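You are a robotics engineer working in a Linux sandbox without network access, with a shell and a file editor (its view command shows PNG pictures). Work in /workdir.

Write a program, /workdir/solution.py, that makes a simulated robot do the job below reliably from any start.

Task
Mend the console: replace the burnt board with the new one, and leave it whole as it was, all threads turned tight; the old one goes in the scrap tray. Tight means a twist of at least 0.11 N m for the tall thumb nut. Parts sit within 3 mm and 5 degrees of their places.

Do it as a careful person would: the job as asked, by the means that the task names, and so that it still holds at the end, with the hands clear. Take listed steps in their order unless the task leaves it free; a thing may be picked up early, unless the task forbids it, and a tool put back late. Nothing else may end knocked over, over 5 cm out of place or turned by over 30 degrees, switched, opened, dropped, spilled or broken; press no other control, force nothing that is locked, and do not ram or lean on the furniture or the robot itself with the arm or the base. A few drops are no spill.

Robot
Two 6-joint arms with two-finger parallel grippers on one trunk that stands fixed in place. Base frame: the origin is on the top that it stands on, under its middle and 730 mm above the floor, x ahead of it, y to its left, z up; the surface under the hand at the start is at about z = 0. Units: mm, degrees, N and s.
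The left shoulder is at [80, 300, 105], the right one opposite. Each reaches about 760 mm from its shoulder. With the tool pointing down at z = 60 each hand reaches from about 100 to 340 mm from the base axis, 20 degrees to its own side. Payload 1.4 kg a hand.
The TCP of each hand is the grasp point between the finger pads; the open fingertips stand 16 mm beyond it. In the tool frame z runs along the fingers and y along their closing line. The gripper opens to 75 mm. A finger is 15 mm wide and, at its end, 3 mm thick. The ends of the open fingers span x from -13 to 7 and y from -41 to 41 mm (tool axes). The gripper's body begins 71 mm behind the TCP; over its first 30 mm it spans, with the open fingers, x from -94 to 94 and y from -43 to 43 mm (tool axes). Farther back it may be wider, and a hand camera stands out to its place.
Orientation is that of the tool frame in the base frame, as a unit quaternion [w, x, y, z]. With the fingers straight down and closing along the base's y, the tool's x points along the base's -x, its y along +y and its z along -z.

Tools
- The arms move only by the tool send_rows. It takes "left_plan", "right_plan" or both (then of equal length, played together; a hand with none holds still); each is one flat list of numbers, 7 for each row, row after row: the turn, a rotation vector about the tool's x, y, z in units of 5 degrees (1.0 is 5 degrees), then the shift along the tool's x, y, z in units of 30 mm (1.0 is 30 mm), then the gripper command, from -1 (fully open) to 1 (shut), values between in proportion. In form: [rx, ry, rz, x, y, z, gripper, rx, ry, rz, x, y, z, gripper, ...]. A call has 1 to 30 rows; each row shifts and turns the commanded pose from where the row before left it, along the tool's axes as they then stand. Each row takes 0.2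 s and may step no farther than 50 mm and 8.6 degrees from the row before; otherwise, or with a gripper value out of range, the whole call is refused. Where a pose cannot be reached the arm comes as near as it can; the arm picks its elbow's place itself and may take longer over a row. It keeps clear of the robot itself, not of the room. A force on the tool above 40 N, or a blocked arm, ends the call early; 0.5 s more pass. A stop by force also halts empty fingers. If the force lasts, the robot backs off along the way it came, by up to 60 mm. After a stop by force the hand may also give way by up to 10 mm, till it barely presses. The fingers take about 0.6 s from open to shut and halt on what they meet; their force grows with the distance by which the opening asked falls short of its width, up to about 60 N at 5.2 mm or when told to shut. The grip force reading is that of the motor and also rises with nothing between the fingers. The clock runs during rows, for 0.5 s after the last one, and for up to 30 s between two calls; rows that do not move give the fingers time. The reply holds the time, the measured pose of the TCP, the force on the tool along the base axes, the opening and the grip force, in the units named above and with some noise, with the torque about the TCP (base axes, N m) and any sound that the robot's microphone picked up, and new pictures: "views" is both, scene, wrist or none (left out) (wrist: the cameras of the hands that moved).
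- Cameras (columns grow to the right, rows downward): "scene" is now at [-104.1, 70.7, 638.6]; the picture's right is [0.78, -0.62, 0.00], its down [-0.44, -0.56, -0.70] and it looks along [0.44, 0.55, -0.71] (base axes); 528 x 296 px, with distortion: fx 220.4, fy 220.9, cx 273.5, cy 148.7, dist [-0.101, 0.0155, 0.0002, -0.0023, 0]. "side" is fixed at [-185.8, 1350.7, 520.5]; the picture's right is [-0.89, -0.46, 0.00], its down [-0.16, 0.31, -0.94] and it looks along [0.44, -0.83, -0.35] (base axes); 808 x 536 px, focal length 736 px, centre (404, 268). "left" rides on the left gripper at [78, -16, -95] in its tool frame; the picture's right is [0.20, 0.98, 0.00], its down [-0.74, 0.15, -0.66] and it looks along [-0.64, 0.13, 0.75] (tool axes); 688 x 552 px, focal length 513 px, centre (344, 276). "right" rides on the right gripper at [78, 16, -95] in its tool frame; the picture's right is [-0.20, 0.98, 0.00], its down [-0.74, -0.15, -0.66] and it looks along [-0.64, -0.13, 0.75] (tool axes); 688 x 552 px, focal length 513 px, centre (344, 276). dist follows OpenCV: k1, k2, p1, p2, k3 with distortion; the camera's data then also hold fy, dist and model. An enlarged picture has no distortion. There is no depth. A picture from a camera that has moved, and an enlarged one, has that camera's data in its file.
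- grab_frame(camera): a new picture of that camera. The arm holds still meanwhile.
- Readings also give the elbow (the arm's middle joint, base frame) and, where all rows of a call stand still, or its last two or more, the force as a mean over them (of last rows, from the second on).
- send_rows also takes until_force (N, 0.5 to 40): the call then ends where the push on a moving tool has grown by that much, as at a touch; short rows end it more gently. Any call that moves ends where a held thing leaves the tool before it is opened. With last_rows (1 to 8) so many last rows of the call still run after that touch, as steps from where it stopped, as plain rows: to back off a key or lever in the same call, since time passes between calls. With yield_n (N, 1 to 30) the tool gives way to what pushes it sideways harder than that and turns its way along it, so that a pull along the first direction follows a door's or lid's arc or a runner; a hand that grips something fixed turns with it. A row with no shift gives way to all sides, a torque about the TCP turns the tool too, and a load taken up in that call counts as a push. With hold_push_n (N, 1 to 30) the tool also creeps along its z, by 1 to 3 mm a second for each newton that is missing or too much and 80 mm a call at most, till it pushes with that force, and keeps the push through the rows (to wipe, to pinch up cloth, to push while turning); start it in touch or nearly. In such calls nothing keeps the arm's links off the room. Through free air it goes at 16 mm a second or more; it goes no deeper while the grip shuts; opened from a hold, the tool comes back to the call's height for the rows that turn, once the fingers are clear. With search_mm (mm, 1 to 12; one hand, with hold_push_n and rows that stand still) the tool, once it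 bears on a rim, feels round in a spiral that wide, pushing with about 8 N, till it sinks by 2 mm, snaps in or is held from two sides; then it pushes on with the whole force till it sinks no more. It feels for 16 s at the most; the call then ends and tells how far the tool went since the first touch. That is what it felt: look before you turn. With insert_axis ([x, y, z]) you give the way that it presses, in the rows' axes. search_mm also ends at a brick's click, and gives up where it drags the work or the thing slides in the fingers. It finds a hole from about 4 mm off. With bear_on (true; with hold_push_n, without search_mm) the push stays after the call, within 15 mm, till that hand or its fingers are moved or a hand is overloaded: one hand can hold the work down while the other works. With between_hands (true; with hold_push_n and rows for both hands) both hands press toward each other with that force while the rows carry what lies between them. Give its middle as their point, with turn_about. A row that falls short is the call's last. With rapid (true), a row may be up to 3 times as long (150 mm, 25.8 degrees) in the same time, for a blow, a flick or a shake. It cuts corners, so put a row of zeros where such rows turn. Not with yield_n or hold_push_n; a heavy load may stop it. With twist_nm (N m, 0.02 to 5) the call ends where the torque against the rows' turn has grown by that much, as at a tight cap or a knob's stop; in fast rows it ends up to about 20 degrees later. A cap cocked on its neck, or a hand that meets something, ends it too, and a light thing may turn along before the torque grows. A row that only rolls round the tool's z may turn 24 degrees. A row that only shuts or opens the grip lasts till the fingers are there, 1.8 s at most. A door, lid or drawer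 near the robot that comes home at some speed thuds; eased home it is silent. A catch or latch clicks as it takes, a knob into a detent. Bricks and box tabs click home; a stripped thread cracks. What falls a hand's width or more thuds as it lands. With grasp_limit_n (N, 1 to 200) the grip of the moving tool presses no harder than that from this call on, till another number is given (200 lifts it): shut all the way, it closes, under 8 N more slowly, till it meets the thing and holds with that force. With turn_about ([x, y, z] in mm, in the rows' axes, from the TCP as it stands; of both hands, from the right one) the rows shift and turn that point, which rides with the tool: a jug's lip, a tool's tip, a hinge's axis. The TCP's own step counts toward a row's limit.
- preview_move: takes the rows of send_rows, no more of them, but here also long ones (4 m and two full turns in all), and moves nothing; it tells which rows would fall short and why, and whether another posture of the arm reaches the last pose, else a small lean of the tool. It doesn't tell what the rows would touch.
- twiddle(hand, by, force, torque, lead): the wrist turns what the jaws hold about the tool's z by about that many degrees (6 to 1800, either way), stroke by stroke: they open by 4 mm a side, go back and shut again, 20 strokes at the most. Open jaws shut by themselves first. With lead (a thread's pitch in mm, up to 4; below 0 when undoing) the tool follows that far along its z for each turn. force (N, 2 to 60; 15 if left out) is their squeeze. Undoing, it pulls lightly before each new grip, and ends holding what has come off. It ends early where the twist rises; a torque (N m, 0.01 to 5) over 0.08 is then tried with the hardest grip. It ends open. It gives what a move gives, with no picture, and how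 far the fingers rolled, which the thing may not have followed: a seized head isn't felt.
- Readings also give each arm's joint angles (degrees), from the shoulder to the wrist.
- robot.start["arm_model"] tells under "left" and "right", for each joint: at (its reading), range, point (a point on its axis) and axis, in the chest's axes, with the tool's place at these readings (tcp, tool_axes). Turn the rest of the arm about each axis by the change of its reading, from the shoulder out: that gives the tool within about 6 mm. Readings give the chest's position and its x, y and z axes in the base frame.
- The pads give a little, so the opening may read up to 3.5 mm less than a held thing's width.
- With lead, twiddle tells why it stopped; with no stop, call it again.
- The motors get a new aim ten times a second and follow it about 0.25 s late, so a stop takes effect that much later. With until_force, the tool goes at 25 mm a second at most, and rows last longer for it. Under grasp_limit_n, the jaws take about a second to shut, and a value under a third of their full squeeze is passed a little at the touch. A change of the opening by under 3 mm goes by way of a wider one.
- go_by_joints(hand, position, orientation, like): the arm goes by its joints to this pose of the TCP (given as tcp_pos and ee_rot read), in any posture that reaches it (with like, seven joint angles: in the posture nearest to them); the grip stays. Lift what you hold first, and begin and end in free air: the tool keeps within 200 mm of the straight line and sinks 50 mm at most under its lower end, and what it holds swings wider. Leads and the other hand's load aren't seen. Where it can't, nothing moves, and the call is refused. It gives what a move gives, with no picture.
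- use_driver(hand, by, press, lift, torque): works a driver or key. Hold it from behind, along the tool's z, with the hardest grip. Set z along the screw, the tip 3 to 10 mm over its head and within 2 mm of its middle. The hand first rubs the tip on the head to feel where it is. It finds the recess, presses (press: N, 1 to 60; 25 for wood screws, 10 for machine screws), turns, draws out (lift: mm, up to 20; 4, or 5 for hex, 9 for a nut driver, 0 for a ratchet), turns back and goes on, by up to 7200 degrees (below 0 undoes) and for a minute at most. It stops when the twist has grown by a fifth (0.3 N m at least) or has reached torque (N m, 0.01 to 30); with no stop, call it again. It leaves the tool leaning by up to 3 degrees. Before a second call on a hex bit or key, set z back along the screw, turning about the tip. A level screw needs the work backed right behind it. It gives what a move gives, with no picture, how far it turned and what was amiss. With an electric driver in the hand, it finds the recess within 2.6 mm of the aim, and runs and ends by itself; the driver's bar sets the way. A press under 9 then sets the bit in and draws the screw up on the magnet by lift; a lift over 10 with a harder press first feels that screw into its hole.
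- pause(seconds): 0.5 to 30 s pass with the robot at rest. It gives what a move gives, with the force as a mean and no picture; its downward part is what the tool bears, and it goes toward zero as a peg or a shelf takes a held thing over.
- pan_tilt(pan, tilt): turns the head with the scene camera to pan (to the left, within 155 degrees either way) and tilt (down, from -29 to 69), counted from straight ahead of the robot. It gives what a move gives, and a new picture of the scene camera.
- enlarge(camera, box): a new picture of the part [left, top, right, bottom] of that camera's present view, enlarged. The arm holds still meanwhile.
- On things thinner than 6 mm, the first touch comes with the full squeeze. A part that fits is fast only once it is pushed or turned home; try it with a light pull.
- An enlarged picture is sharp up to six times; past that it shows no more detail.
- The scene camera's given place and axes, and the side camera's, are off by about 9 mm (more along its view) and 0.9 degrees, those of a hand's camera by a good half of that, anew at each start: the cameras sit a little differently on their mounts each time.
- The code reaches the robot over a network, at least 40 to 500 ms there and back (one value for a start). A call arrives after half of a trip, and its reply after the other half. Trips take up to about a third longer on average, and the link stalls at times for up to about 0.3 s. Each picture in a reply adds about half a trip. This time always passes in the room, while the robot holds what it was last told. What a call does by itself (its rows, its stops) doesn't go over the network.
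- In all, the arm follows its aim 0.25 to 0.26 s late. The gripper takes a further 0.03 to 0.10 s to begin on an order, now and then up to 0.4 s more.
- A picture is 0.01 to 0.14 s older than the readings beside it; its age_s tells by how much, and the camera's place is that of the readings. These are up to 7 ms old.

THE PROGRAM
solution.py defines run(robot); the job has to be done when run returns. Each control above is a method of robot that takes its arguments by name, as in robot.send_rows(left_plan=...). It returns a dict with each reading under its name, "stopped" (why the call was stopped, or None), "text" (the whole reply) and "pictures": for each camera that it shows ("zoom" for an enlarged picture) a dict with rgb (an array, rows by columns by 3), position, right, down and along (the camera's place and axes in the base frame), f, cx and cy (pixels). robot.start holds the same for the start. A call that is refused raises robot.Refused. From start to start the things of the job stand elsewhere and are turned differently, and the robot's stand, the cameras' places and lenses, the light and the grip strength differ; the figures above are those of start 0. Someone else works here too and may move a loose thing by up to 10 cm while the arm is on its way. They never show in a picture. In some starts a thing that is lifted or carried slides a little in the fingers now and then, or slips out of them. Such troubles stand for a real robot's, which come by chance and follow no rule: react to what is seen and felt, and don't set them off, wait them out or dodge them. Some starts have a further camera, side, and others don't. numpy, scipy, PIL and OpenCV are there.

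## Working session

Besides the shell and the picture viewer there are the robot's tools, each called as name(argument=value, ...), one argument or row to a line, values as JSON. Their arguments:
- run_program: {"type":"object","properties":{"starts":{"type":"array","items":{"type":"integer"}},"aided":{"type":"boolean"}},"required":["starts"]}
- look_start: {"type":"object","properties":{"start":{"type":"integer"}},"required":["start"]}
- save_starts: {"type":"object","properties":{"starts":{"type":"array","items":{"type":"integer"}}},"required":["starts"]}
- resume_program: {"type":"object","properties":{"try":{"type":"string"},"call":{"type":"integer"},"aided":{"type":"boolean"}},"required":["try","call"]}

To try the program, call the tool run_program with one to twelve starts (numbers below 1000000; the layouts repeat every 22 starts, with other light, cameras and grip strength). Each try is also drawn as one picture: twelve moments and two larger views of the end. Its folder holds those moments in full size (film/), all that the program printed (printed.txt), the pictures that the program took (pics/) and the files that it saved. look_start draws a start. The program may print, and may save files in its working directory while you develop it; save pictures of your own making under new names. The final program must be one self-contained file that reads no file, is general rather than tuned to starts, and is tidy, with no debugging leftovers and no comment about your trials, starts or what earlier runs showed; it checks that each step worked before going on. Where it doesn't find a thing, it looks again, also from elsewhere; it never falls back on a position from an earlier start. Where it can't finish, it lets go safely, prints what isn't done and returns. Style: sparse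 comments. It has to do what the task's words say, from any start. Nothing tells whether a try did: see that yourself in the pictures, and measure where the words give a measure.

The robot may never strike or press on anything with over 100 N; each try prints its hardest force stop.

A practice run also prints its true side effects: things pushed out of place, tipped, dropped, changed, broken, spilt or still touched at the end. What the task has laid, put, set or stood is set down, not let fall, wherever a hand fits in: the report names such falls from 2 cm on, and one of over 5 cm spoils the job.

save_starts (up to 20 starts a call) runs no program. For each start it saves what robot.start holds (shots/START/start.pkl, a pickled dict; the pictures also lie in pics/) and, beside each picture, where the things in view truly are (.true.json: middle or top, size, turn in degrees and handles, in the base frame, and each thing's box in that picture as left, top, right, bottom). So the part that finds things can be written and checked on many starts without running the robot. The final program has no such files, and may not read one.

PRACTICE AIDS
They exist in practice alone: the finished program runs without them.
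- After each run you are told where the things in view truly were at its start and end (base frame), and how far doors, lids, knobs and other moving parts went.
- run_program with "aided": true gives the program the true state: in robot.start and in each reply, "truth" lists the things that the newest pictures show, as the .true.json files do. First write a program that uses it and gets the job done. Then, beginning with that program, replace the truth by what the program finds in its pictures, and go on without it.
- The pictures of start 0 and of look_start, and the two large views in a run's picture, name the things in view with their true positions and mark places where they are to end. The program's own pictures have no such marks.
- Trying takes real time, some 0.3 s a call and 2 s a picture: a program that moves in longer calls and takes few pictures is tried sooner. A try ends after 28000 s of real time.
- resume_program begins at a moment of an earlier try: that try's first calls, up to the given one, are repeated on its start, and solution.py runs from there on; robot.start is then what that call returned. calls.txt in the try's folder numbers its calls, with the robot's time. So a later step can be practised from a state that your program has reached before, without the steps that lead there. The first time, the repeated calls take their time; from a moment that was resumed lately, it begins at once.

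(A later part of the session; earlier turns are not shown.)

run_program(
  starts=[122,123,124,125,126,127,128,129,130,131,132,133],
)

```text
start 122: the program ran to its end; ended at 811 s after 460 calls; force stops 0; side effects: none; picture: runs/025_start122/film.png
truly, at the start (base frame, mm): console base middle [304.0, 219.0, 21.0], turned -100.0 degrees; new board middle [312.0, -113.0, 14.0], turned -99.0 degrees; top shell middle [304.0, 219.0, 47.0], turned -100.0 degrees; game cartridge middle [328.0, 215.0, 57.0], turned -100.0 degrees; scrap tray top [285.0, 405.0, 10.0], turned -90.0 degrees; orange t-shirt middle [436.0, -317.0, 32.0], its own corners (two of the hem, then the upper outer ends) [[440.0, -396.0, 1.0], [432.0, -324.0, 1.0], [534.0, -268.0, 1.0], [359.0, -372.0, 1.0]], the middle of its top edge [458.0, -233.0, 5.0], 20% lying open; project mat middle [365.0, 170.0, 6.0], turned -90.0 degrees; scrap tray middle [285.0, 405.0, 17.0], turned -90.0 degrees; console leaflet middle [644.0, 177.0, 133.0], turned -89.0 degrees
truly, at the end (base frame, mm): console base middle [304.0, 219.0, 21.0], turned -100.0 degrees; new board middle [283.0, 262.0, 28.0], turned -100.0 degrees; top shell middle [304.0, 219.0, 47.0], turned -100.0 degrees; game cartridge middle [328.0, 215.0, 57.0], turned -100.0 degrees; burnt board middle [284.0, 413.0, 18.0], turned -88.0 degrees; scrap tray top [285.0, 405.0, 10.0], turned -90.0 degrees; orange t-shirt middle [436.0, -317.0, 32.0], its own corners (two of the hem, then the upper outer ends) [[440.0, -396.0, 1.0], [432.0, -324.0, 1.0], [534.0, -268.0, 1.0], [359.0, -372.0, 1.0]], the middle of its top edge [458.0, -233.0, 5.0], 20% lying open; scrap tray middle [285.0, 405.0, 17.0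], turned -90.0 degrees; project mat middle [365.0, 170.0, 6.0], turned -90.0 degrees

start 123: the program ran to its end; ended at 748 s after 432 calls; force stops 0; side effects: none; picture: runs/025_start123/film.png
truly, at the start (base frame, mm): console base middle [414.0, 278.0, 21.0], turned -91.0 degrees; new board middle [285.0, 180.0, 14.0], turned 40.0 degrees; top shell middle [414.0, 278.0, 47.0], turned -91.0 degrees; game cartridge middle [438.0, 278.0, 57.0], turned -91.0 degrees; scrap tray top [277.0, 492.0, 10.0], turned 37.0 degrees; project mat middle [365.0, 370.0, 6.0], turned -90.0 degrees; orange t-shirt middle [436.0, -117.0, 32.0], its own corners (two of the hem, then the upper outer ends) [[440.0, -196.0, 1.0], [432.0, -124.0, 1.0], [534.0, -68.0, 1.0], [359.0, -172.0, 1.0]], the middle of its top edge [458.0, -33.0, 5.0], 20% lying open; console leaflet middle [637.0, 370.0, 133.0], turned -90.0 degrees; scrap tray middle [277.0, 492.0, 17.0], turned 37.0 degrees
truly, at the end (base frame, mm): console base middle [414.0, 279.0, 21.0], turned -91.0 degrees; new board middle [386.0, 318.0, 28.0], turned -91.0 degrees; top shell middle [414.0, 279.0, 47.0], turned -91.0 degrees; game cartridge middle [438.0, 278.0, 57.0], turned -92.0 degrees; burnt board middle [284.0, 499.0, 18.0], turned -145.0 degrees; scrap tray top [277.0, 492.0, 10.0], turned 37.0 degrees; scrap tray middle [277.0, 492.0, 17.0], turned 37.0 degrees; orange t-shirt middle [436.0, -117.0, 32.0], its own corners (two of the hem, then the upper outer ends) [[440.0, -196.0, 1.0], [432.0, -124.0, 1.0], [534.0, -68.0, 1.0], [359.0, -172.0, 1.0]], the middle of its top edge [458.0, -33.0, 5.0], 20% lying open; project mat middle [365.0, 370.0, 6.0], turned -90.0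 degrees

start 124: the program ran to its end; ended at 791 s after 437 calls; force stops 0; side effects: none; picture: runs/025_start124/film.png
truly, at the start (base frame, mm): console base middle [390.0, 235.0, 21.0], turned -114.0 degrees; new board middle [241.0, 268.0, 14.0], turned 155.0 degrees; top shell middle [390.0, 235.0, 47.0], turned -114.0 degrees; game cartridge middle [412.0, 225.0, 57.0], turned -114.0 degrees; scrap tray top [257.0, 467.0, 10.0], turned 79.0 degrees; project mat middle [365.0, 370.0, 6.0], turned -90.0 degrees; orange t-shirt middle [436.0, -117.0, 32.0], its own corners (two of the hem, then the upper outer ends) [[440.0, -196.0, 1.0], [432.0, -124.0, 1.0], [534.0, -68.0, 1.0], [359.0, -172.0, 1.0]], the middle of its top edge [458.0, -33.0, 5.0], 20% lying open; console leaflet middle [647.0, 277.0, 133.0], turned -90.0 degrees; scrap tray middle [257.0, 467.0, 17.0], turned 79.0 degrees
truly, at the end (base frame, mm): console base middle [390.0, 235.0, 21.0], turned -114.0 degrees; new board middle [380.0, 282.0, 28.0], turned -114.0 degrees; top shell middle [390.0, 235.0, 47.0], turned -114.0 degrees; game cartridge middle [412.0, 225.0, 57.0], turned -114.0 degrees; burnt board middle [259.0, 476.0, 18.0], turned -101.0 degrees; scrap tray top [257.0, 467.0, 10.0], turned 79.0 degrees; scrap tray middle [257.0, 467.0, 17.0], turned 79.0 degrees; orange t-shirt middle [436.0, -117.0, 32.0], its own corners (two of the hem, then the upper outer ends) [[440.0, -196.0, 1.0], [432.0, -124.0, 1.0], [534.0, -68.0, 1.0], [359.0, -172.0, 1.0]], the middle of its top edge [458.0, -33.0, 5.0], 20% lying open; project mat middle [365.0, 370.0, 6.0], turned -90.0 degrees

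start 125: the program ran to its end; ended at 793 s after 467 calls; force stops 0; side effects: none; picture: runs/025_start125/film.png
truly, at the start (base frame, mm): console base middle [429.0, 298.0, 21.0], turned -86.0 degrees; new board middle [259.0, 167.0, 14.0], turned -51.0 degrees; top shell middle [429.0, 298.0, 47.0], turned -86.0 degrees; game cartridge middle [453.0, 300.0, 57.0], turned -86.0 degrees; scrap tray top [261.0, 324.0, 10.0], turned 74.0 degrees; orange t-shirt middle [436.0, -217.0, 32.0], its own corners (two of the hem, then the upper outer ends) [[440.0, -296.0, 1.0], [432.0, -224.0, 1.0], [534.0, -168.0, 1.0], [359.0, -272.0, 1.0]], the middle of its top edge [458.0, -133.0, 5.0], 20% lying open; project mat middle [358.0, 269.0, 6.0], turned -89.0 degrees; scrap tray middle [261.0, 324.0, 17.0], turned 74.0 degrees; console leaflet middle [634.0, 207.0, 133.0], turned -90.0 degrees
truly, at the end (base frame, mm): console base middle [429.0, 299.0, 21.0], turned -86.0 degrees; new board middle [398.0, 335.0, 28.0], turned -86.0 degrees; top shell middle [429.0, 299.0, 47.0], turned -87.0 degrees; game cartridge middle [453.0, 300.0, 57.0], turned -86.0 degrees; burnt board middle [265.0, 332.0, 18.0], turned -103.0 degrees; scrap tray top [261.0, 323.0, 10.0], turned 74.0 degrees; orange t-shirt middle [436.0, -217.0, 32.0], its own corners (two of the hem, then the upper outer ends) [[440.0, -296.0, 1.0], [432.0, -224.0, 1.0], [534.0, -168.0, 1.0], [359.0, -272.0, 1.0]], the middle of its top edge [458.0, -133.0, 5.0], 20% lying open; scrap tray middle [261.0, 323.0, 17.0], turned 74.0 degrees; project mat middle [358.0, 269.0, 6.0], turned -89.0 degrees

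start 126: the program ran to its end; ended at 896 s after 462 calls; force stops 0; side effects: none; picture: runs/025_start126/film.png
truly, at the start (base frame, mm): console base middle [374.0, 215.0, 21.0], turned -89.0 degrees; new board middle [412.0, -60.0, 14.0], turned -163.0 degrees; top shell middle [374.0, 215.0, 47.0], turned -89.0 degrees; game cartridge middle [398.0, 216.0, 57.0], turned -89.0 degrees; scrap tray top [250.0, 404.0, 10.0], turned -91.0 degrees; orange t-shirt middle [435.0, -317.0, 32.0], its own corners (two of the hem, then the upper outer ends) [[440.0, -396.0, 1.0], [432.0, -324.0, 1.0], [534.0, -268.0, 1.0], [359.0, -372.0, 1.0]], the middle of its top edge [458.0, -233.0, 5.0], 20% lying open; project mat middle [327.0, 168.0, 6.0], turned -91.0 degrees; scrap tray middle [250.0, 404.0, 17.0], turned -91.0 degrees; console leaflet middle [613.0, 132.0, 133.0], turned -92.0 degrees
truly, at the end (base frame, mm): console base middle [374.0, 216.0, 21.0], turned -89.0 degrees; new board middle [345.0, 254.0, 28.0], turned -90.0 degrees; top shell middle [374.0, 216.0, 47.0], turned -89.0 degrees; game cartridge middle [398.0, 216.0, 57.0], turned -89.0 degrees; burnt board middle [248.0, 409.0, 18.0], turned 88.0 degrees; scrap tray top [250.0, 404.0, 10.0], turned -91.0 degrees; orange t-shirt middle [435.0, -317.0, 32.0], its own corners (two of the hem, then the upper outer ends) [[440.0, -396.0, 1.0], [432.0, -324.0, 1.0], [534.0, -268.0, 1.0], [359.0, -372.0, 1.0]], the middle of its top edge [458.0, -233.0, 5.0], 20% lying open; scrap tray middle [250.0, 404.0, 17.0], turned -91.0 degrees; project mat middle [327.0, 169.0, 6.0], turned -91.0 degrees

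start 127: the program ran to its end; ended at 1369 s after 614 calls; force stops 0; side effects: none; picture: runs/025_start127/film.png
truly, at the start (base frame, mm): console base middle [357.0, 231.0, 21.0], turned -128.0 degrees; new board middle [401.0, -15.0, 14.0], turned -139.0 degrees; top shell middle [357.0, 231.0, 47.0], turned -128.0 degrees; game cartridge middle [376.0, 216.0, 57.0], turned -128.0 degrees; scrap tray top [275.0, 493.0, 10.0], turned -89.0 degrees; project mat middle [358.0, 259.0, 6.0], turned -89.0 degrees; orange t-shirt middle [436.0, -217.0, 32.0], its own corners (two of the hem, then the upper outer ends) [[440.0, -296.0, 1.0], [432.0, -224.0, 1.0], [534.0, -168.0, 1.0], [359.0, -272.0, 1.0]], the middle of its top edge [458.0, -133.0, 5.0], 20% lying open; console leaflet middle [639.0, 297.0, 133.0], turned -91.0 degrees; scrap tray middle [275.0, 493.0, 17.0], turned -89.0 degrees; project mat middle [395.0, 180.0, -247.0], turned -90.0 degrees
truly, at the end (base frame, mm): console base middle [357.0, 232.0, 21.0], turned -128.0 degrees; new board middle [357.0, 279.0, 28.0], turned -129.0 degrees; top shell middle [288.0, 214.0, 42.0], turned -156.0 degrees; game cartridge middle [449.0, 393.0, 45.0], turned -69.0 degrees; burnt board middle [277.0, 508.0, 18.0], turned -95.0 degrees; scrap tray top [276.0, 493.0, 10.0], turned -89.0 degrees; orange t-shirt middle [436.0, -217.0, 32.0], its own corners (two of the hem, then the upper outer ends) [[440.0, -296.0, 1.0], [432.0, -224.0, 1.0], [534.0, -168.0, 1.0], [359.0, -272.0, 1.0]], the middle of its top edge [458.0, -133.0, 5.0], 20% lying open; scrap tray middle [276.0, 493.0, 17.0], turned -89.0 degrees; project mat middle [358.0, 259.0, 6.0], turned -89.0 degrees
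Stopped because the hand does not find the console. Not done: put the top shell on; put the cartridge in; take the hands away.

start 128: the program ran to its end; ended at 792 s after 447 calls; force stops 0; side effects: none; picture: runs/025_start128/film.png
truly, at the start (base frame, mm): console base middle [333.0, 278.0, 21.0], turned -127.0 degrees; new board middle [422.0, 95.0, 14.0], turned -53.0 degrees; top shell middle [333.0, 278.0, 47.0], turned -127.0 degrees; game cartridge middle [352.0, 264.0, 57.0], turned -127.0 degrees; scrap tray top [349.0, 512.0, 10.0], turned 69.0 degrees; project mat middle [365.0, 370.0, 6.0], turned -90.0 degrees; orange t-shirt middle [436.0, -117.0, 32.0], its own corners (two of the hem, then the upper outer ends) [[440.0, -196.0, 1.0], [432.0, -124.0, 1.0], [534.0, -68.0, 1.0], [359.0, -172.0, 1.0]], the middle of its top edge [458.0, -33.0, 5.0], 20% lying open; scrap tray middle [349.0, 512.0, 17.0], turned 69.0 degrees; console leaflet middle [639.0, 381.0, 133.0], turned -90.0 degrees
truly, at the end (base frame, mm): console base middle [332.0, 278.0, 21.0], turned -126.0 degrees; new board middle [332.0, 325.0, 28.0], turned -125.0 degrees; top shell middle [332.0, 278.0, 47.0], turned -126.0 degrees; game cartridge middle [352.0, 264.0, 57.0], turned -126.0 degrees; burnt board middle [350.0, 516.0, 18.0], turned -110.0 degrees; scrap tray top [349.0, 512.0, 10.0], turned 69.0 degrees; orange t-shirt middle [436.0, -117.0, 32.0], its own corners (two of the hem, then the upper outer ends) [[440.0, -196.0, 1.0], [432.0, -124.0, 1.0], [534.0, -68.0, 1.0], [359.0, -172.0, 1.0]], the middle of its top edge [458.0, -33.0, 5.0], 20% lying open; scrap tray middle [349.0, 512.0, 17.0], turned 69.0 degrees;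 project mat middle [365.0, 370.0, 6.0], turned -90.0 degrees

start 129: the program ran to its end; ended at 798 s after 444 calls; force stops 0; side effects: none; picture: runs/025_start129/film.png
truly, at the start (base frame, mm): console base middle [402.0, 251.0, 21.0], turned -124.0 degrees; new board middle [431.0, 57.0, 14.0], turned -146.0 degrees; top shell middle [402.0, 251.0, 47.0], turned -124.0 degrees; game cartridge middle [422.0, 238.0, 57.0], turned -124.0 degrees; project mat middle [365.0, 370.0, 6.0], turned -90.0 degrees; orange t-shirt middle [436.0, -117.0, 32.0], its own corners (two of the hem, then the upper outer ends) [[440.0, -196.0, 1.0], [432.0, -124.0, 1.0], [534.0, -68.0, 1.0], [359.0, -172.0, 1.0]], the middle of its top edge [458.0, -33.0, 5.0], 20% lying open; scrap tray middle [329.0, 488.0, 17.0], turned -26.0 degrees; console leaflet middle [642.0, 334.0, 133.0], turned -90.0 degrees
truly, at the end (base frame, mm): console base middle [401.0, 251.0, 21.0], turned -124.0 degrees; new board middle [398.0, 298.0, 28.0], turned -124.0 degrees; top shell middle [401.0, 251.0, 47.0], turned -124.0 degrees; game cartridge middle [422.0, 238.0, 57.0], turned -124.0 degrees; burnt board middle [335.0, 490.0, 18.0], turned 156.0 degrees; scrap tray top [329.0, 488.0, 10.0], turned -26.0 degrees; orange t-shirt middle [436.0, -117.0, 32.0], its own corners (two of the hem, then the upper outer ends) [[440.0, -196.0, 1.0], [432.0, -124.0, 1.0], [534.0, -68.0, 1.0], [359.0, -172.0, 1.0]], the middle of its top edge [458.0, -33.0, 5.0], 20% lying open; scrap tray middle [329.0, 488.0, 17.0], turned -26.0 degrees; project mat middle [365.0, 370.0, 6.0], turned -90.0 degrees

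start 130: the program ran to its end; ended at 918 s after 452 calls; force stops 0; side effects: none; picture: runs/025_start130/film.png
truly, at the start (base frame, mm): console base middle [363.0, 229.0, 21.0], turned -88.0 degrees; new board middle [286.0, -108.0, 14.0], turned 85.0 degrees; top shell middle [363.0, 229.0, 47.0], turned -88.0 degrees; game cartridge middle [387.0, 230.0, 57.0], turned -88.0 degrees; scrap tray top [201.0, 244.0, 10.0], turned 108.0 degrees; orange t-shirt middle [386.0, -267.0, 32.0], its own corners (two of the hem, then the upper outer ends) [[390.0, -346.0, 1.0], [382.0, -274.0, 1.0], [484.0, -218.0, 1.0], [309.0, -322.0, 1.0]], the middle of its top edge [408.0, -183.0, 5.0], 20% lying open; project mat middle [310.0, 211.0, 6.0], turned -90.0 degrees; console leaflet middle [590.0, 201.0, 133.0], turned -91.0 degrees; scrap tray middle [201.0, 244.0, 17.0], turned 108.0 degrees
truly, at the end (base frame, mm): console base middle [362.0, 229.0, 21.0], turned -88.0 degrees; new board middle [334.0, 266.0, 28.0], turned -88.0 degrees; top shell middle [362.0, 229.0, 47.0], turned -88.0 degrees; game cartridge middle [386.0, 230.0, 57.0], turned -88.0 degrees; burnt board middle [204.0, 243.0, 18.0], turned -76.0 degrees; scrap tray top [201.0, 244.0, 10.0], turned 108.0 degrees; orange t-shirt middle [385.0, -267.0, 31.0], its own corners (two of the hem, then the upper outer ends) [[390.0, -346.0, 1.0], [382.0, -274.0, 1.0], [484.0, -218.0, 1.0], [309.0, -322.0, 1.0]], the middle of its top edge [408.0, -183.0, 5.0], 20% lying open; scrap tray middle [201.0, 244.0, 17.0], turned 108.0 degrees; project mat middle [310.0, 211.0, 6.0], turned -90.0 degrees

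start 131: the program ran to its end; ended at 1088 s after 510 calls; force stops 0; side effects: none; picture: runs/025_start131/film.png
truly, at the start (base frame, mm): console base middle [409.0, 293.0, 21.0], turned -117.0 degrees; new board middle [463.0, 127.0, 14.0], turned -116.0 degrees; top shell middle [409.0, 293.0, 47.0], turned -117.0 degrees; game cartridge middle [431.0, 282.0, 57.0], turned -117.0 degrees; scrap tray top [285.0, 505.0, 10.0], turned -90.0 degrees; project mat middle [365.0, 270.0, 6.0], turned -90.0 degrees; orange t-shirt middle [436.0, -217.0, 32.0], its own corners (two of the hem, then the upper outer ends) [[440.0, -296.0, 1.0], [432.0, -224.0, 1.0], [534.0, -168.0, 1.0], [359.0, -272.0, 1.0]], the middle of its top edge [458.0, -133.0, 5.0], 20% lying open; console leaflet middle [648.0, 266.0, 133.0], turned -91.0 degrees; scrap tray middle [285.0, 505.0, 17.0], turned -90.0 degrees
truly, at the end (base frame, mm): console base middle [409.0, 293.0, 21.0], turned -117.0 degrees; new board middle [401.0, 340.0, 28.0], turned -117.0 degrees; tall thumb nut middle [393.0, 322.0, 33.0], turned 18.0 degrees; top shell middle [373.0, 322.0, 43.0], turned -117.0 degrees; game cartridge middle [270.0, 332.0, 45.0], turned -117.0 degrees; burnt board middle [283.0, 512.0, 18.0], turned -87.0 degrees; scrap tray top [285.0, 505.0, 10.0], turned -90.0 degrees; orange t-shirt middle [436.0, -217.0, 32.0], its own corners (two of the hem, then the upper outer ends) [[440.0, -296.0, 1.0], [432.0, -224.0, 1.0], [534.0, -168.0, 1.0], [359.0, -272.0, 1.0]], the middle of its top edge [458.0, -133.0, 5.0], 20% lying open; scrap tray middle [285.0, 505.0, 17.0], turned -90.0 degrees; project mat middle [365.0, 270.0, 6.0], turned -90.0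 degrees
Stopped because the console is nowhere to be seen. Not done: put the top shell on; put the cartridge in; take the hands away.

start 132: the program ran to its end; ended at 800 s after 438 calls; force stops 0; side effects: none; picture: runs/025_start132/film.png
truly, at the start (base frame, mm): console base middle [401.0, 313.0, 21.0], turned -91.0 degrees; new board middle [389.0, 117.0, 14.0], turned -124.0 degrees; top shell middle [401.0, 313.0, 47.0], turned -91.0 degrees; game cartridge middle [425.0, 312.0, 57.0], turned -91.0 degrees; scrap tray top [267.0, 598.0, 10.0], turned -91.0 degrees; project mat middle [342.0, 361.0, 6.0], turned -91.0 degrees; orange t-shirt middle [436.0, -117.0, 32.0], its own corners (two of the hem, then the upper outer ends) [[440.0, -196.0, 1.0], [432.0, -124.0, 1.0], [534.0, -68.0, 1.0], [359.0, -172.0, 1.0]], the middle of its top edge [458.0, -33.0, 5.0], 20% lying open; console leaflet middle [625.0, 384.0, 133.0], turned -89.0 degrees; scrap tray middle [267.0, 598.0, 17.0], turned -91.0 degrees
truly, at the end (base frame, mm): console base middle [400.0, 313.0, 21.0], turned -91.0 degrees; new board middle [373.0, 352.0, 28.0], turned -90.0 degrees; top shell middle [400.0, 313.0, 47.0], turned -91.0 degrees; game cartridge middle [425.0, 313.0, 57.0], turned -91.0 degrees; scrap tray top [267.0, 598.0, 10.0], turned -91.0 degrees; scrap tray middle [267.0, 598.0, 17.0], turned -91.0 degrees; orange t-shirt middle [436.0, -117.0, 32.0], its own corners (two of the hem, then the upper outer ends) [[440.0, -196.0, 1.0], [432.0, -124.0, 1.0], [534.0, -68.0, 1.0], [359.0, -172.0, 1.0]], the middle of its top edge [458.0, -33.0, 5.0], 20% lying open; project mat middle [342.0, 361.0, 6.0], turned -91.0 degrees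; console leaflet middle [625.0, 384.0, 133.0], turned -89.0 degrees

start 133: the program ran to its end; ended at 1414 s after 797 calls; force stops 0; side effects: none; picture: runs/025_start133/film.png
truly, at the start (base frame, mm): console base middle [351.0, 295.0, 21.0], turned -132.0 degrees; new board middle [444.0, 133.0, 14.0], turned -73.0 degrees; top shell middle [351.0, 295.0, 47.0], turned -132.0 degrees; game cartridge middle [369.0, 278.0, 57.0], turned -132.0 degrees; scrap tray top [312.0, 520.0, 10.0], turned 107.0 degrees; project mat middle [355.0, 362.0, 6.0], turned -89.0 degrees; orange t-shirt middle [436.0, -117.0, 32.0], its own corners (two of the hem, then the upper outer ends) [[440.0, -196.0, 1.0], [432.0, -124.0, 1.0], [534.0, -68.0, 1.0], [359.0, -172.0, 1.0]], the middle of its top edge [458.0, -33.0, 5.0], 20% lying open; console leaflet middle [646.0, 349.0, 133.0], turned -89.0 degrees; scrap tray middle [312.0, 520.0, 17.0], turned 107.0 degrees
truly, at the end (base frame, mm): console base middle [341.0, 310.0, 21.0], turned -127.0 degrees; new board middle [342.0, 357.0, 28.0], turned -128.0 degrees; tall thumb nut middle [329.0, 341.0, 33.0], turned 166.0 degrees; top shell middle [241.0, 642.0, 23.0], turned -26.0 degrees; game cartridge middle [252.0, 664.0, 50.0], turned -150.0 degrees; burnt board middle [403.0, 440.0, 18.0], turned -113.0 degrees; scrap tray top [411.0, 472.0, 10.0], turned 68.0 degrees; orange t-shirt middle [436.0, -117.0, 32.0], its own corners (two of the hem, then the upper outer ends) [[440.0, -196.0, 1.0], [432.0, -124.0, 1.0], [534.0, -68.0, 1.0], [359.0, -172.0, 1.0]], the middle of its top edge [458.0, -33.0, 5.0], 20% lying open; scrap tray middle [411.0, 472.0, 17.0], turned 68.0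 degrees; project mat middle [355.0, 362.0, 6.0], turned -89.0 degrees
Stopped because the fingers do not get hold of the cartridge. Not done: put the cartridge in; take the hands away.
```

```bash
cd /workdir; for d in runs/025_*; do echo "== $d $(tail -1 $d/log.txt)"; grep -h "TROUBLE\|CRASH\|> hunt\|> bring" $d/log.txt | cut -c1-150 | head -12; done
```

```text
== runs/025_start122  810.7 c460 END
  10.8 c7  > hunt left top shell
 323.7 c174  > hunt left scrap tray
 357.8 c199  > bring new board
== runs/025_start123  748.0 c432 END
  12.9 c9  > hunt left top shell
 319.2 c184  > hunt left scrap tray
== runs/025_start124  790.6 c437 END
  14.8 c11  > hunt left top shell
 333.8 c177  > hunt left scrap tray
== runs/025_start125  793.1 c467 END
  11.7 c7  > hunt left top shell
 319.7 c181  > hunt left scrap tray
== runs/025_start126  895.8 c462 END
  12.0 c7  > hunt left top shell
 343.9 c178  > hunt left scrap tray
 391.1 c205  > bring new board
 403.8 c211  > bring new board
== runs/025_start127 1368.6 c614 END
  11.4 c7  > hunt left top shell
 329.4 c176  > hunt left scrap tray
 716.0 c379 TROUBLE the top shell has slipped from the fingers ['close_shell', 'find', '<genexpr>', 'sighted', 'travel', 'go', 'play']
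 718.8 c381  > hunt left top shell
 725.8 c385  > hunt left console
 846.8 c429 TROUBLE the hand does not find the console ['<module>', 'close_shell', 'find', '<genexpr>', 'sighted', 'hunt']
 854.7 c431  > hunt left console
 975.9 c475 TROUBLE the hand does not find the console ['<module>', 'close_shell', 'find', '<genexpr>', 'sighted', 'hunt']
 983.8 c477  > hunt left console
1104.8 c521 TROUBLE the hand does not find the console ['<module>', 'close_shell', 'find', '<genexpr>', 'sighted', 'hunt']
1112.2 c523  > hunt left console
1232.8 c567 TROUBLE the hand does not find the console ['<module>', 'close_shell', 'find', '<genexpr>', 'sighted', 'hunt']
== runs/025_start128  791.6 c447 END
  10.8 c7  > hunt left top shell
 323.4 c178  > hunt left scrap tray
 359.1 c206  > bring new board
 364.8 c208  > bring new board
== runs/025_start129  797.5 c444 END
  23.1 c12  > hunt left top shell
 343.9 c184  > hunt left scrap tray
== runs/025_start130  918.3 c452 END
  11.7 c7  > hunt left top shell
 355.4 c173  > hunt left scrap tray
 401.9 c202  > bring new board
== runs/025_start131 1088.0 c510 END
  14.2 c9  > hunt left top shell
 352.8 c180  > hunt left scrap tray
 774.0 c400 TROUBLE the top shell has slipped from the fingers ['<module>', 'close_shell', 'travel', 'go', 'play']
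 777.1 c402  > hunt left top shell
 784.4 c406  > hunt left console
 838.7 c425 TROUBLE the console is nowhere to be seen ['close_shell', 'find', '<genexpr>', 'sighted', 'hunt', 'search']
 845.3 c427  > hunt left console
 898.4 c446 TROUBLE the console is nowhere to be seen ['close_shell', 'find', '<genexpr>', 'sighted', 'hunt', 'search']
 905.0 c448  > hunt left console
 958.9 c467 TROUBLE the console is nowhere to be seen ['close_shell', 'find', '<genexpr>', 'sighted', 'hunt', 'search']
 965.5 c469  > hunt left console
1020.2 c488 TROUBLE the console is nowhere to be seen ['close_shell', 'find', '<genexpr>', 'sighted', 'hunt', 'search']
== runs/025_start132  799.7 c438 END
  14.8 c11  > hunt left top shell
 338.6 c185  > hunt left scrap tray
== runs/025_start133 1413.7 c797 END
  11.1 c7  > hunt left top shell
  82.2 c45  > hunt left cartridge
 387.9 c196  > hunt left scrap tray
 423.8 c222  > bring new board
 516.9 c287 TROUBLE the thumb nut has slipped from the fingers ['start_nut', 'insert', 'find', '<genexpr>', 'sighted', 'travel', 'go', 'play']
 519.8 c289  > hunt left thumb nut
 564.6 c313  > hunt left thumb nut
 608.2 c338  > hunt left thumb nut
1026.5 c548  > hunt left top shell
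1143.1 c587 TROUBLE the hand does not find the top shell ['insert_cartridge', 'insert', 'find', '<genexpr>', 'sighted', 'hunt']
1172.6 c602 TROUBLE there is no clear place for the cartridge ['_run_module_as_main', '_run_code', '<module>', 'regroup', 'put_aside']
1198.6 c617 TROUBLE there is no clear place for the cartridge ['_run_module_as_main', '_run_code', '<module>', 'regroup', 'put_aside']
```

```bash
cd /workdir && grep -n "STEP" runs/025_start133/log.txt; awk '/STEP 7/{f=1} f' runs/025_start133/log.txt | grep -v "mv settle" | sed 's/  */ /g; s/\[ /[/g' | cut -c1-170 | head -130
```

```text
1:   0.0 c0 STEP 0 find the parts
17:  32.1 c18 STEP 1 take the cartridge out
86: 114.7 c58 STEP 2 take the top shell off
117: 147.3 c81 STEP 3 undo the thumb nut
249: 387.9 c196 STEP 4 put the burnt board in the scrap tray
287: 423.8 c222 STEP 5 fit the new board
362: 497.8 c273 STEP 6 turn the thumb nut tight
396: 522.3 c291 STEP 6 turn the thumb nut tight
651: 914.4 c476 STEP 7 put the top shell on
691: 956.2 c503 STEP 8 put the cartridge in
1000:1226.4 c632 STEP 8 put the cartridge in
1081:1291.9 c690 STEP 8 put the cartridge in
1157:1350.7 c743 STEP 8 put the cartridge in
 914.4 c476 STEP 7 put the top shell on
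 921.2 c477 mv go 22 [362.7 281.7 83.7 48.4 0.6 0. ] err [-5.6 2.2 2.7 -0.1 0.6 -0.1] F [0.3 -0.1 1.5] M -0.05 gap 75.0
 921.2 c478 fit#137 console 0.76 [3.2 -2.9 2. -0.6 -0.6 -0.2]
 921.2 c478 see console [347.2 295. 5.3 -131.7] 3.2 bend [1.3 -1.6]
 922.9 c479 mv go 3 [364.9 280.5 72.9 48.8 -0.4 -0.1] err [-0.2 1.5 1.1 0.1 -0.4 0.4] F [-0.1 0.3 0.1] M -0.07 gap 75.0
 922.9 c480 fit#138 console 0.71 [-0.3 1.8 0.3 0.2 0.1 0. ]
 922.9 c480 see console [348.5 294. 5.6 -131.6] 1.7 bend [1.3 -1.4]
 927.2 c481 mv go 11 [197.9 118.4 89.1 46.6 -2. 0.5] err [0.3 0.5 2.2 0. 0.2 -0.2] F [2.4 -1.5 1.2] M -0.04 gap 75.0
 927.2 c482 fit#139 top shell 0.95 [0.1 -2.8 -0.3 -0.2 -0. -0.4]
 927.2 c482 see top shell [179.5 135.8 5.1 -133.6] 2.8 bend [1.3 -1.4]
 929.0 c483 mv go 4 [195. 120.2 58.8 46.8 -1.7 0. ] err [-0.5 0.6 -1.6 0.4 0.3 0.4] F [0.4 0.4 0.4] M -0.02 gap 52.0
 929.0 c484 fit#140 top shell 0.96 [-0.2 0.4 0.3 0.1 0. 0.2]
 929.0 c484 see top shell [179.9 135.7 5.4 -133.4] 0.5 bend [1.3 -1.4]
 931.0 c485 mv go 4 [196.1 119.5 44.2 46.7 -1.9 0.4] err [0.2 -0. -0.5 0. 0.2 0.1] F [0.1 0.1 1.1] M 0.03 gap 52.0
 932.7 c486 grip (0, 200) 31.5 [197.1 118.7 44.1 46.4 -2.2 0.7]
 934.0 c487 mv go 3 [196.7 118.2 52. 46.3 -2.1 0.9] err [-0.4 -0.5 -0.1 -0.2 0.1 -0.1] F [-0.4 0.3 -3.5] M 0.01 gap 31.5
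 935.0 c488 mv go 1 [196.8 120.1 55.6 46.4 -2.3 0.5] err [-0.3 1.4 -0.5 0.2 -0.2 0. ] F [1. 0.4 -3.8] M 0.01 gap 31.5
 939.5 c489 mv go 19 [301.2 338.4 131.4 48.3 -0.4 -0.3] err [2. 0.5 -0.3 0.3 -0.4 -0. ] F [0.2 0. -0.4] M -0.02 gap 31.5
 939.5 c490 fit#141 top shell 0.95 [-0.6 -0.1 -0.2 -0.1 -0.1 0.4]
 939.5 c490 HELD off [-2.7 -88.9 63.5 0. 0.4 0.3] inhand [0.8 -0. 0.3 0.1 -0. 0.4]
 939.5 c490 fit#142 console 0.87 [-0.6 2.4 0.6 0.3 0.2 0.3]
 939.5 c490 see console [349.9 292.9 5.8 -131.4] 1.7 bend [1.4 -1. ]
 942.6 c491 mv go 9 [361.2 277.2 87.3 48. 1.3 0.2] err [-4.8 -0.2 -0.6 -0.1 1.3 -0.1] F [-0.5 0.6 -0.8] M -0.07 gap 31.5
 942.6 c491 > feel_in 
 943.6 c492 mv go 1 [369.2 277.8 85.3 48.3 -0.8 0. ] err [3.2 0.4 -1.4 0. -0.7 0.3] F [2.3 0.8 -0.4] M -0.03 gap 31.5
 943.6 c493 fit#143 top shell 0.95 [0.1 -0.1 0. -0.1 0. 0.4]
 943.6 c493 HELD off [-2.6 2.5 17.2 0.5 0.5 0.3] inhand [0.8 -0. 0.2 0.1 -0. 0.4]
 945.1 c494 mv go 2 [367.4 278.3 80.7 47.6 -0.5 -0. ] err [1.4 0.9 -0. 0. -0.5 -0.4] F [1.4 0.4 0.4] M 0.03 gap 31.5
 945.1 c495 fit#144 top shell 0.94 [0.1 -0.1 0. -0.1 0. 0.4]
 945.1 c495 HELD off [-2. 0.7 12.7 0.3 0.4 -0.4] inhand [0.8 -0. 0.2 0.1 -0. 0.4]
 946.5 c496 mv go 2 [366.5 278.1 77.1 47.9 -0.2 -0.1] err [0.5 0.7 0.4 0.2 -0.2 -0.1] F [-0.4 0.6 0.7] M -0.04 gap 31.5
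 946.5 c497 fit#145 top shell 0.94 [0.1 -0.1 0. -0.1 0. 0.4]
 946.5 c497 HELD off [-1. -0. 9.2 0. 0.2 -0.1] inhand [0.8 -0. 0.2 0.1 -0. 0.4]
 949.0 c498 mv go 5 [366.6 276.6 69.1 48. -0.4 0.3] err [0.6 -0.8 0.4 -0.3 -0.4 0. ] F [0.3 0.2 0.5] M -0.05 gap 31.5
 952.2 c499 ! send_rows {'heard': 'snap'}
 952.2 c499 mv go 10 [366.5 277. 67.1 48. -0.7 0.1] err [0.5 -0.4 17.2 -0. -0.6 0. ] F [4.1 0.4 15.6] M 0.02 gap 31.5
 954.5 c501 grip (47.5,) 47.5 [366.5 277.2 68.2 48.3 -0.6 0.2]
 956.2 c502 mv go 5 [367.6 277.1 101.8 48.2 -0.7 0.2] err [1.1 -0.1 -0.4 0. -0.1 -0.1] F [-0.3 -0.5 -2. ] M -0.01 gap 47.5
 956.2 c503 fit#146 top shell 0.95 [-0.8 1.7 0. 0.4 0.2 0.2]
 956.2 c503 MISFIT top shell [-0.8 1.7 0. 0.4 0.2 0.2]
 956.2 c503 STEP 8 put the cartridge in
 962.1 c504 mv go 23 [264.3 367.2 104.3 -74.2 0.8 0.3] err [-1. -1.4 2.8 -0.2 -0.1 0.6] F [1.6 -0.9 0.9] M 0.01 gap 75.0
 962.1 c505 fit#147 cartridge 0.57 [-8. -1. 4.8 -6.7 7. -0.3]
 962.1 c505 see cartridge [267.4 361. -2.7 104.6] 8.1 bend [1.3 -1.4]
 964.4 c506 mv go 4 [257.6 366.3 80.9 -75.8 -6.9 4.6] err [-1.2 -0.6 1.5 0.5 0.4 -0.4] F [2.5 -0.6 1.5] M 0.01 gap 33.1
 964.4 c507 fit#148 cartridge NONE
 964.4 c507 see cartridge [267.4 361. -2.7 104.6] None bend [1.3 -1.4]
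 966.1 c508 mv go 1 [262.5 368.1 107.9 -76.2 -8.6 4.6] err [4.9 1.8 1. -0. -1.7 -0.2] F [0.5 -0.7 -1.6] M 0.01 gap 33.1
 967.6 c511 mv go 1 [257.6 365.9 105. -75.7 -6.5 5.4] err [-1.2 -1. -0.4 -0.3 0.8 -0.4] F [-0.6 -0.7 -0.9] M -0.01 gap 74.8
 967.6 c512 fit#149 cartridge 0.56 [3.5 -1.9 2.8 -0.1 -2.8 -0.8]
 967.6 c512 see cartridge [268. 365.1 -0.2 104.1] 4.2 bend [1.3 -1.4]
 969.7 c513 mv go 3 [257.9 366.5 81.3 -75.8 -6.3 3.1] err [-2.3 -1.4 -1. -0.8 0.4 0. ] F [-0.4 0.1 0. ] M -0.03 gap 33.9
 971.8 c516 fit#150 cartridge NONE
 971.8 c516 see cartridge [268. 365.1 -0.2 104.1] None bend [1.3 -1.4]
 973.4 c517 mv go 1 [263.9 367.7 108.1 -76.8 -7.8 2.3] err [2.9 0.1 0.1 0.1 -0.8 -0.3] F [-0.7 0. -1.1] M 0.06 gap 33.9
 974.5 c518 mv go 1 [258. 368.4 108.9 -76. -6.1 2.5] err [-2.2 0.5 0.6 -0.1 0.6 -0.2] F [-1.4 -1.3 -1.8] M -0.04 gap 74.8
 974.5 c519 fit#151 cartridge 0.70 [6.1 6. 4. 4.4 -2.6 -0.5]
 974.5 c519 see cartridge [260.2 369.7 2.8 103.7] 9.0 bend [1.3 -1.4]
 976.5 c520 mv go 3 [257.8 370.8 86.4 -76. -2. 0.9] err [-0.3 0. 0.7 -0. -0.2 0.3] F [0.2 0.1 1.1] M -0.02 gap 34.1
 976.5 c521 fit#152 cartridge 0.57 [-3.8 -0. -2.1 -0.9 1.3 -0.2]
 976.5 c521 see cartridge [261.2 366. 0.8 103.5] 3.8 bend [1.3 -1.4]
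 978.9 c522 mv go 5 [258.2 369.3 68.3 -76.5 -2.7 1.8] err [0.4 1. 0.6 0.2 0.3 0. ] F [2.9 0. 1.8] M 0.04 gap 34.1
 980.8 c523 grip (0, 40) 13.4 [259. 369.5 67.5 -76.7 -3.1 2. ]
 982.0 c524 mv go 3 [257.6 368.8 74.6 -76.7 -2.7 2.2] err [-1.4 -0.7 -0.9 -0.2 0.5 -0. ] F [0. -0.6 -1.3] M 0.03 gap 13.4
 983.0 c525 mv go 2 [257.8 369. 78.8 -76.6 -2.6 2.1] err [-1.2 -0.5 -0.7 -0.1 0.6 0.1] F [-0.2 -0.9 -1.8] M -0.01 gap 13.4
 983.0 c525 > insert 
 988.8 c526 mv go 25 [365.1 278.1 151.8 48.1 -0.1 -0.1] err [-0.8 0.7 0.5 0.3 -0.3 -0.3] F [-3.2 0.7 -2.2] M -0.03 gap 13.4
 988.8 c527 fit#153 cartridge NONE
 988.8 c527 fit#154 cartridge NONE
 988.8 c527 fit#155 cartridge NONE
 988.8 c527 fit#156 cartridge NONE
 988.8 c527 fit#157 cartridge NONE
 988.8 c527 HELD off [-0.4 -1. 66.5 0. 0.4 -0.3] inhand [0.8 0. -0.6 -0. 0.3 -0. ]
 988.8 c527 fit#158 top shell 0.88 [-0.2 1.6 0.1 0.3 0.3 -0.1]
 988.8 c527 see top shell [349. 293. 29.9 -131.7] 1.1 bend [1.2 -1. ]
 988.8 c527 > feel_in 
 991.3 c528 mv go 1 [366.3 275.7 145.6 48.7 0.4 0.1] err [-0.1 -0.7 0.1 0.1 0.2 0.4] F [0. 0.8 0.3] M 0.0 gap 13.4
 991.3 c529 fit#159 cartridge NONE
 991.3 c529 fit#160 cartridge 0.54 [6. -0.5 3. 0.2 -3.3 -0.1]
 991.3 c529 fit#161 cartridge NONE
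 991.3 c529 fit#162 cartridge NONE
 991.3 c529 fit#163 cartridge 0.69 [5.6 -0.6 -2.5 -0.8 -2.3 -0.9]
 991.3 c529 HELD off [6.2 -0.3 63.6 -1. -2.4 -0.5] inhand [-2.2 0.4 2.7 0.8 -2. -0.9]
 991.3 c529 fit#164 top shell 0.89 [1. -0.1 0. 0. -0.2 0.1]
 991.3 c529 see top shell [348.4 292.6 29.9 -131.6] 0.7 bend [1.4 -1.1]
 994.5 c530 mv go 3 [367.4 279. 132.6 49.4 -1.2 -1. ] err [-0.1 0.5 -3.6 -0.1 0.8 0.2] F [3.7 -0.9 0.9] M -0.04 gap 13.4
 994.5 c531 fit#165 cartridge 0.66 [0.1 -0.6 0. -0.9 -0. -0.8]
 994.5 c531 fit#166 cartridge 0.55 [1.7 -0.4 0.2 0.3 -1.8 0.3]
 994.5 c531 fit#167 cartridge 0.57 [1.6 -0.4 3.8 0.5 -3.2 -0.8]
 994.5 c531 fit#168 cartridge NONE
 994.5 c531 fit#169 cartridge 0.70 [0.1 -0.5 -5.8 -0.8 -0.1 -0.8]
 994.5 c531 HELD off [0.4 -1.1 50.4 -0.6 -0.6 0.2] inhand [-2.2 0.4 2.7 0.9 -2.1 -0.9]
 994.5 c531 fit#170 top shell 0.88 [-1.2 -1.6 0.3 -0.2 0.1 0.4]
 994.5 c531 see top shell [348.2 294.3 30.1 -131.3] 1.7 bend [1.2 -1.2]
 997.2 c532 mv go 1 [369. 279.8 130.9 49.5 -1.9 -0.8] err [1.6 -0.5 -1.5 -0.2 0.1 -0.1] F [2.5 -0.6 0.7] M -0.03 gap 13.4
 997.2 c533 fit#171 cartridge 0.68 [0.1 -0.6 0.1 -0.8 -0.1 -0.8]
 997.2 c533 HELD off [-0.3 1.7 48.6 0.1 -0.3 -0. ] inhand [-2.2 0.4 2.8 0.8 -2.1 -0.8]
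 997.2 c533 fit#172 top shell 0.92 [-1. 0.9 -0.6 0.2 0.2 0. ]
 997.2 c533 see top shell [349. 294.5 29.6 -131.3] 0.9 bend [1.2 -0.9]
 998.9 c534 mv go 1 [368.8 281.1 131.3 49.7 -2.3 -1.2] err [0.6 0.5 0.5 0.1 -0.4 0.1] F [3.4 0.4 0.1] M -0.02 gap 13.4
 998.9 c535 fit#173 cartridge 0.63 [-0.1 -0.6 -0. -0.8 0. -0.9]
 998.9 c535 fit#174 cartridge NONE
 998.9 c535 fit#175 cartridge NONE
 998.9 c535 fit#176 cartridge NONE
 998.9 c535 fit#177 cartridge 0.65 [0.5 -0.2 -2.1 -0.8 0.8 0.1]
 998.9 c535 HELD off [-1.2 0.3 49.5 0.2 0.3 0.1] inhand [-2.2 0.4 2.7 0.8 -2.1 -0.9]
 998.9 c535 fit#178 top shell 0.88 [-0. -0. -0. 0. 0. -0.]
 998.9 c535 see top shell [348.9 294.5 29.6 -131.3] 0.1 bend [1.2 -0.8]
1001.4 c536 mv go 1 [367.1 280.7 130.7 49.5 -1.8 -1.1] err [-1. 0.2 -0.1 0.1 0.2 -0. ] F [0. 0.2 -0.2] M 0.03 gap 13.4
1001.4 c537 fit#179 cartridge 0.67 [-0.1 -0.5 -0. -0.7 0. -0.8]
1001.4 c537 HELD off [0.6 -1. 48.8 -0.1 -0. -0. ] inhand [-2.2 0.3 2.7 0.7 -2.1 -0.9]
1001.4 c537 fit#180 top shell 0.87 [0.1 0.8 -0.2 0.1 -0. -0.2]
1001.4 c537 see top shell [349.3 294. 29.4 -131.5] 0.7 bend [1.3 -0.8]
1003.1 c538 mv go 1 [368.9 279.1 132. 49.2 -2.2 -1.1] err [0.4 -0.8 1.3 0. -0.3 -0.2] F [-2.6 0.4 -1.5] M 0.06 gap 13.4
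1003.1 c539 fit#181 cartridge 0.66 [0.4 -0.4 0.2 -0.7 -0.2 -0.8]
1003.1 c539 fit#182 cartridge 0.64 [0.2 -0.6 5.9 -0.8 -0. -0.9]
1003.1 c539 fit#183 cartridge 0.54 [1.9 -0.3 3.6 0.6 -3.4 -0.7]
1003.1 c539 fit#184 cartridge NONE
1003.1 c539 fit#185 cartridge 0.65 [0.7 -0.2 -1.7 -0.8 0.8 0. ]
1003.1 c539 HELD off [0.5 1.2 50.5 0.2 0.1 -0.2] inhand [-2.4 0.4 2.9 0.7 -2.2 -0.8]
1003.1 c539 fit#186 top shell 0.88 [2.4 -0. -0.5 -0.2 -0.2 -0.3]
1003.1 c539 see top shell [348.2 292.4 28.8 -131.8] 2.0 bend [1.4 -1. ]
1006.1 c540 mv go 1 [368.6 279.2 129.8 49. -2.3 -1.3] err [1.2 0.8 -0.1 0. -0.3 -0. ] F [-0.1 0.4 0.4] M 0.03 gap 13.4
1006.1 c541 fit#187 cartridge 0.71 [-0.3 -0.5 -0.1 -0.8 0.1 -0.9]
1006.1 c541 HELD off [-1.9 0.5 48.8 0.1 0.4 -0.1] inhand [-2.2 0.4 2.8 0.8 -2.1 -0.9]
1006.1 c541 fit#188 top shell 0.87 [-1.3 1. 0.6 0.2 0.2 -0. ]
1006.1 c541 see top shell [349.4 292.6 29.4 -131.8] 1.2 bend [1.4 -0.8]
1008.7 c542 mv go 4 [367.9 278.2 123.4 49.2 -1.9 -1. ] err [-0.6 -0.3 -0.3 -0.1 0.1 0.1] F [0.3 0.7 2. ] M -0.02 gap 13.4
1016.7 c544 mv go 30 [363.8 278.4 104. 48.5 -4.8 -0.4] err [-4.7 -0.1 40.3 -0.6 -2.8 -0.7] F [-2.1 3.7 28.2] M 0.04 gap 13.5
1023.0 c545 mv go 25 [363.9 279.4 100.7 48.6 -5.2 -0.6] err [-4.6 0.9 45. -0.4 -3.2 -0.6] F [-3.5 4. 29.3] M -0.07 gap 13.4
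```

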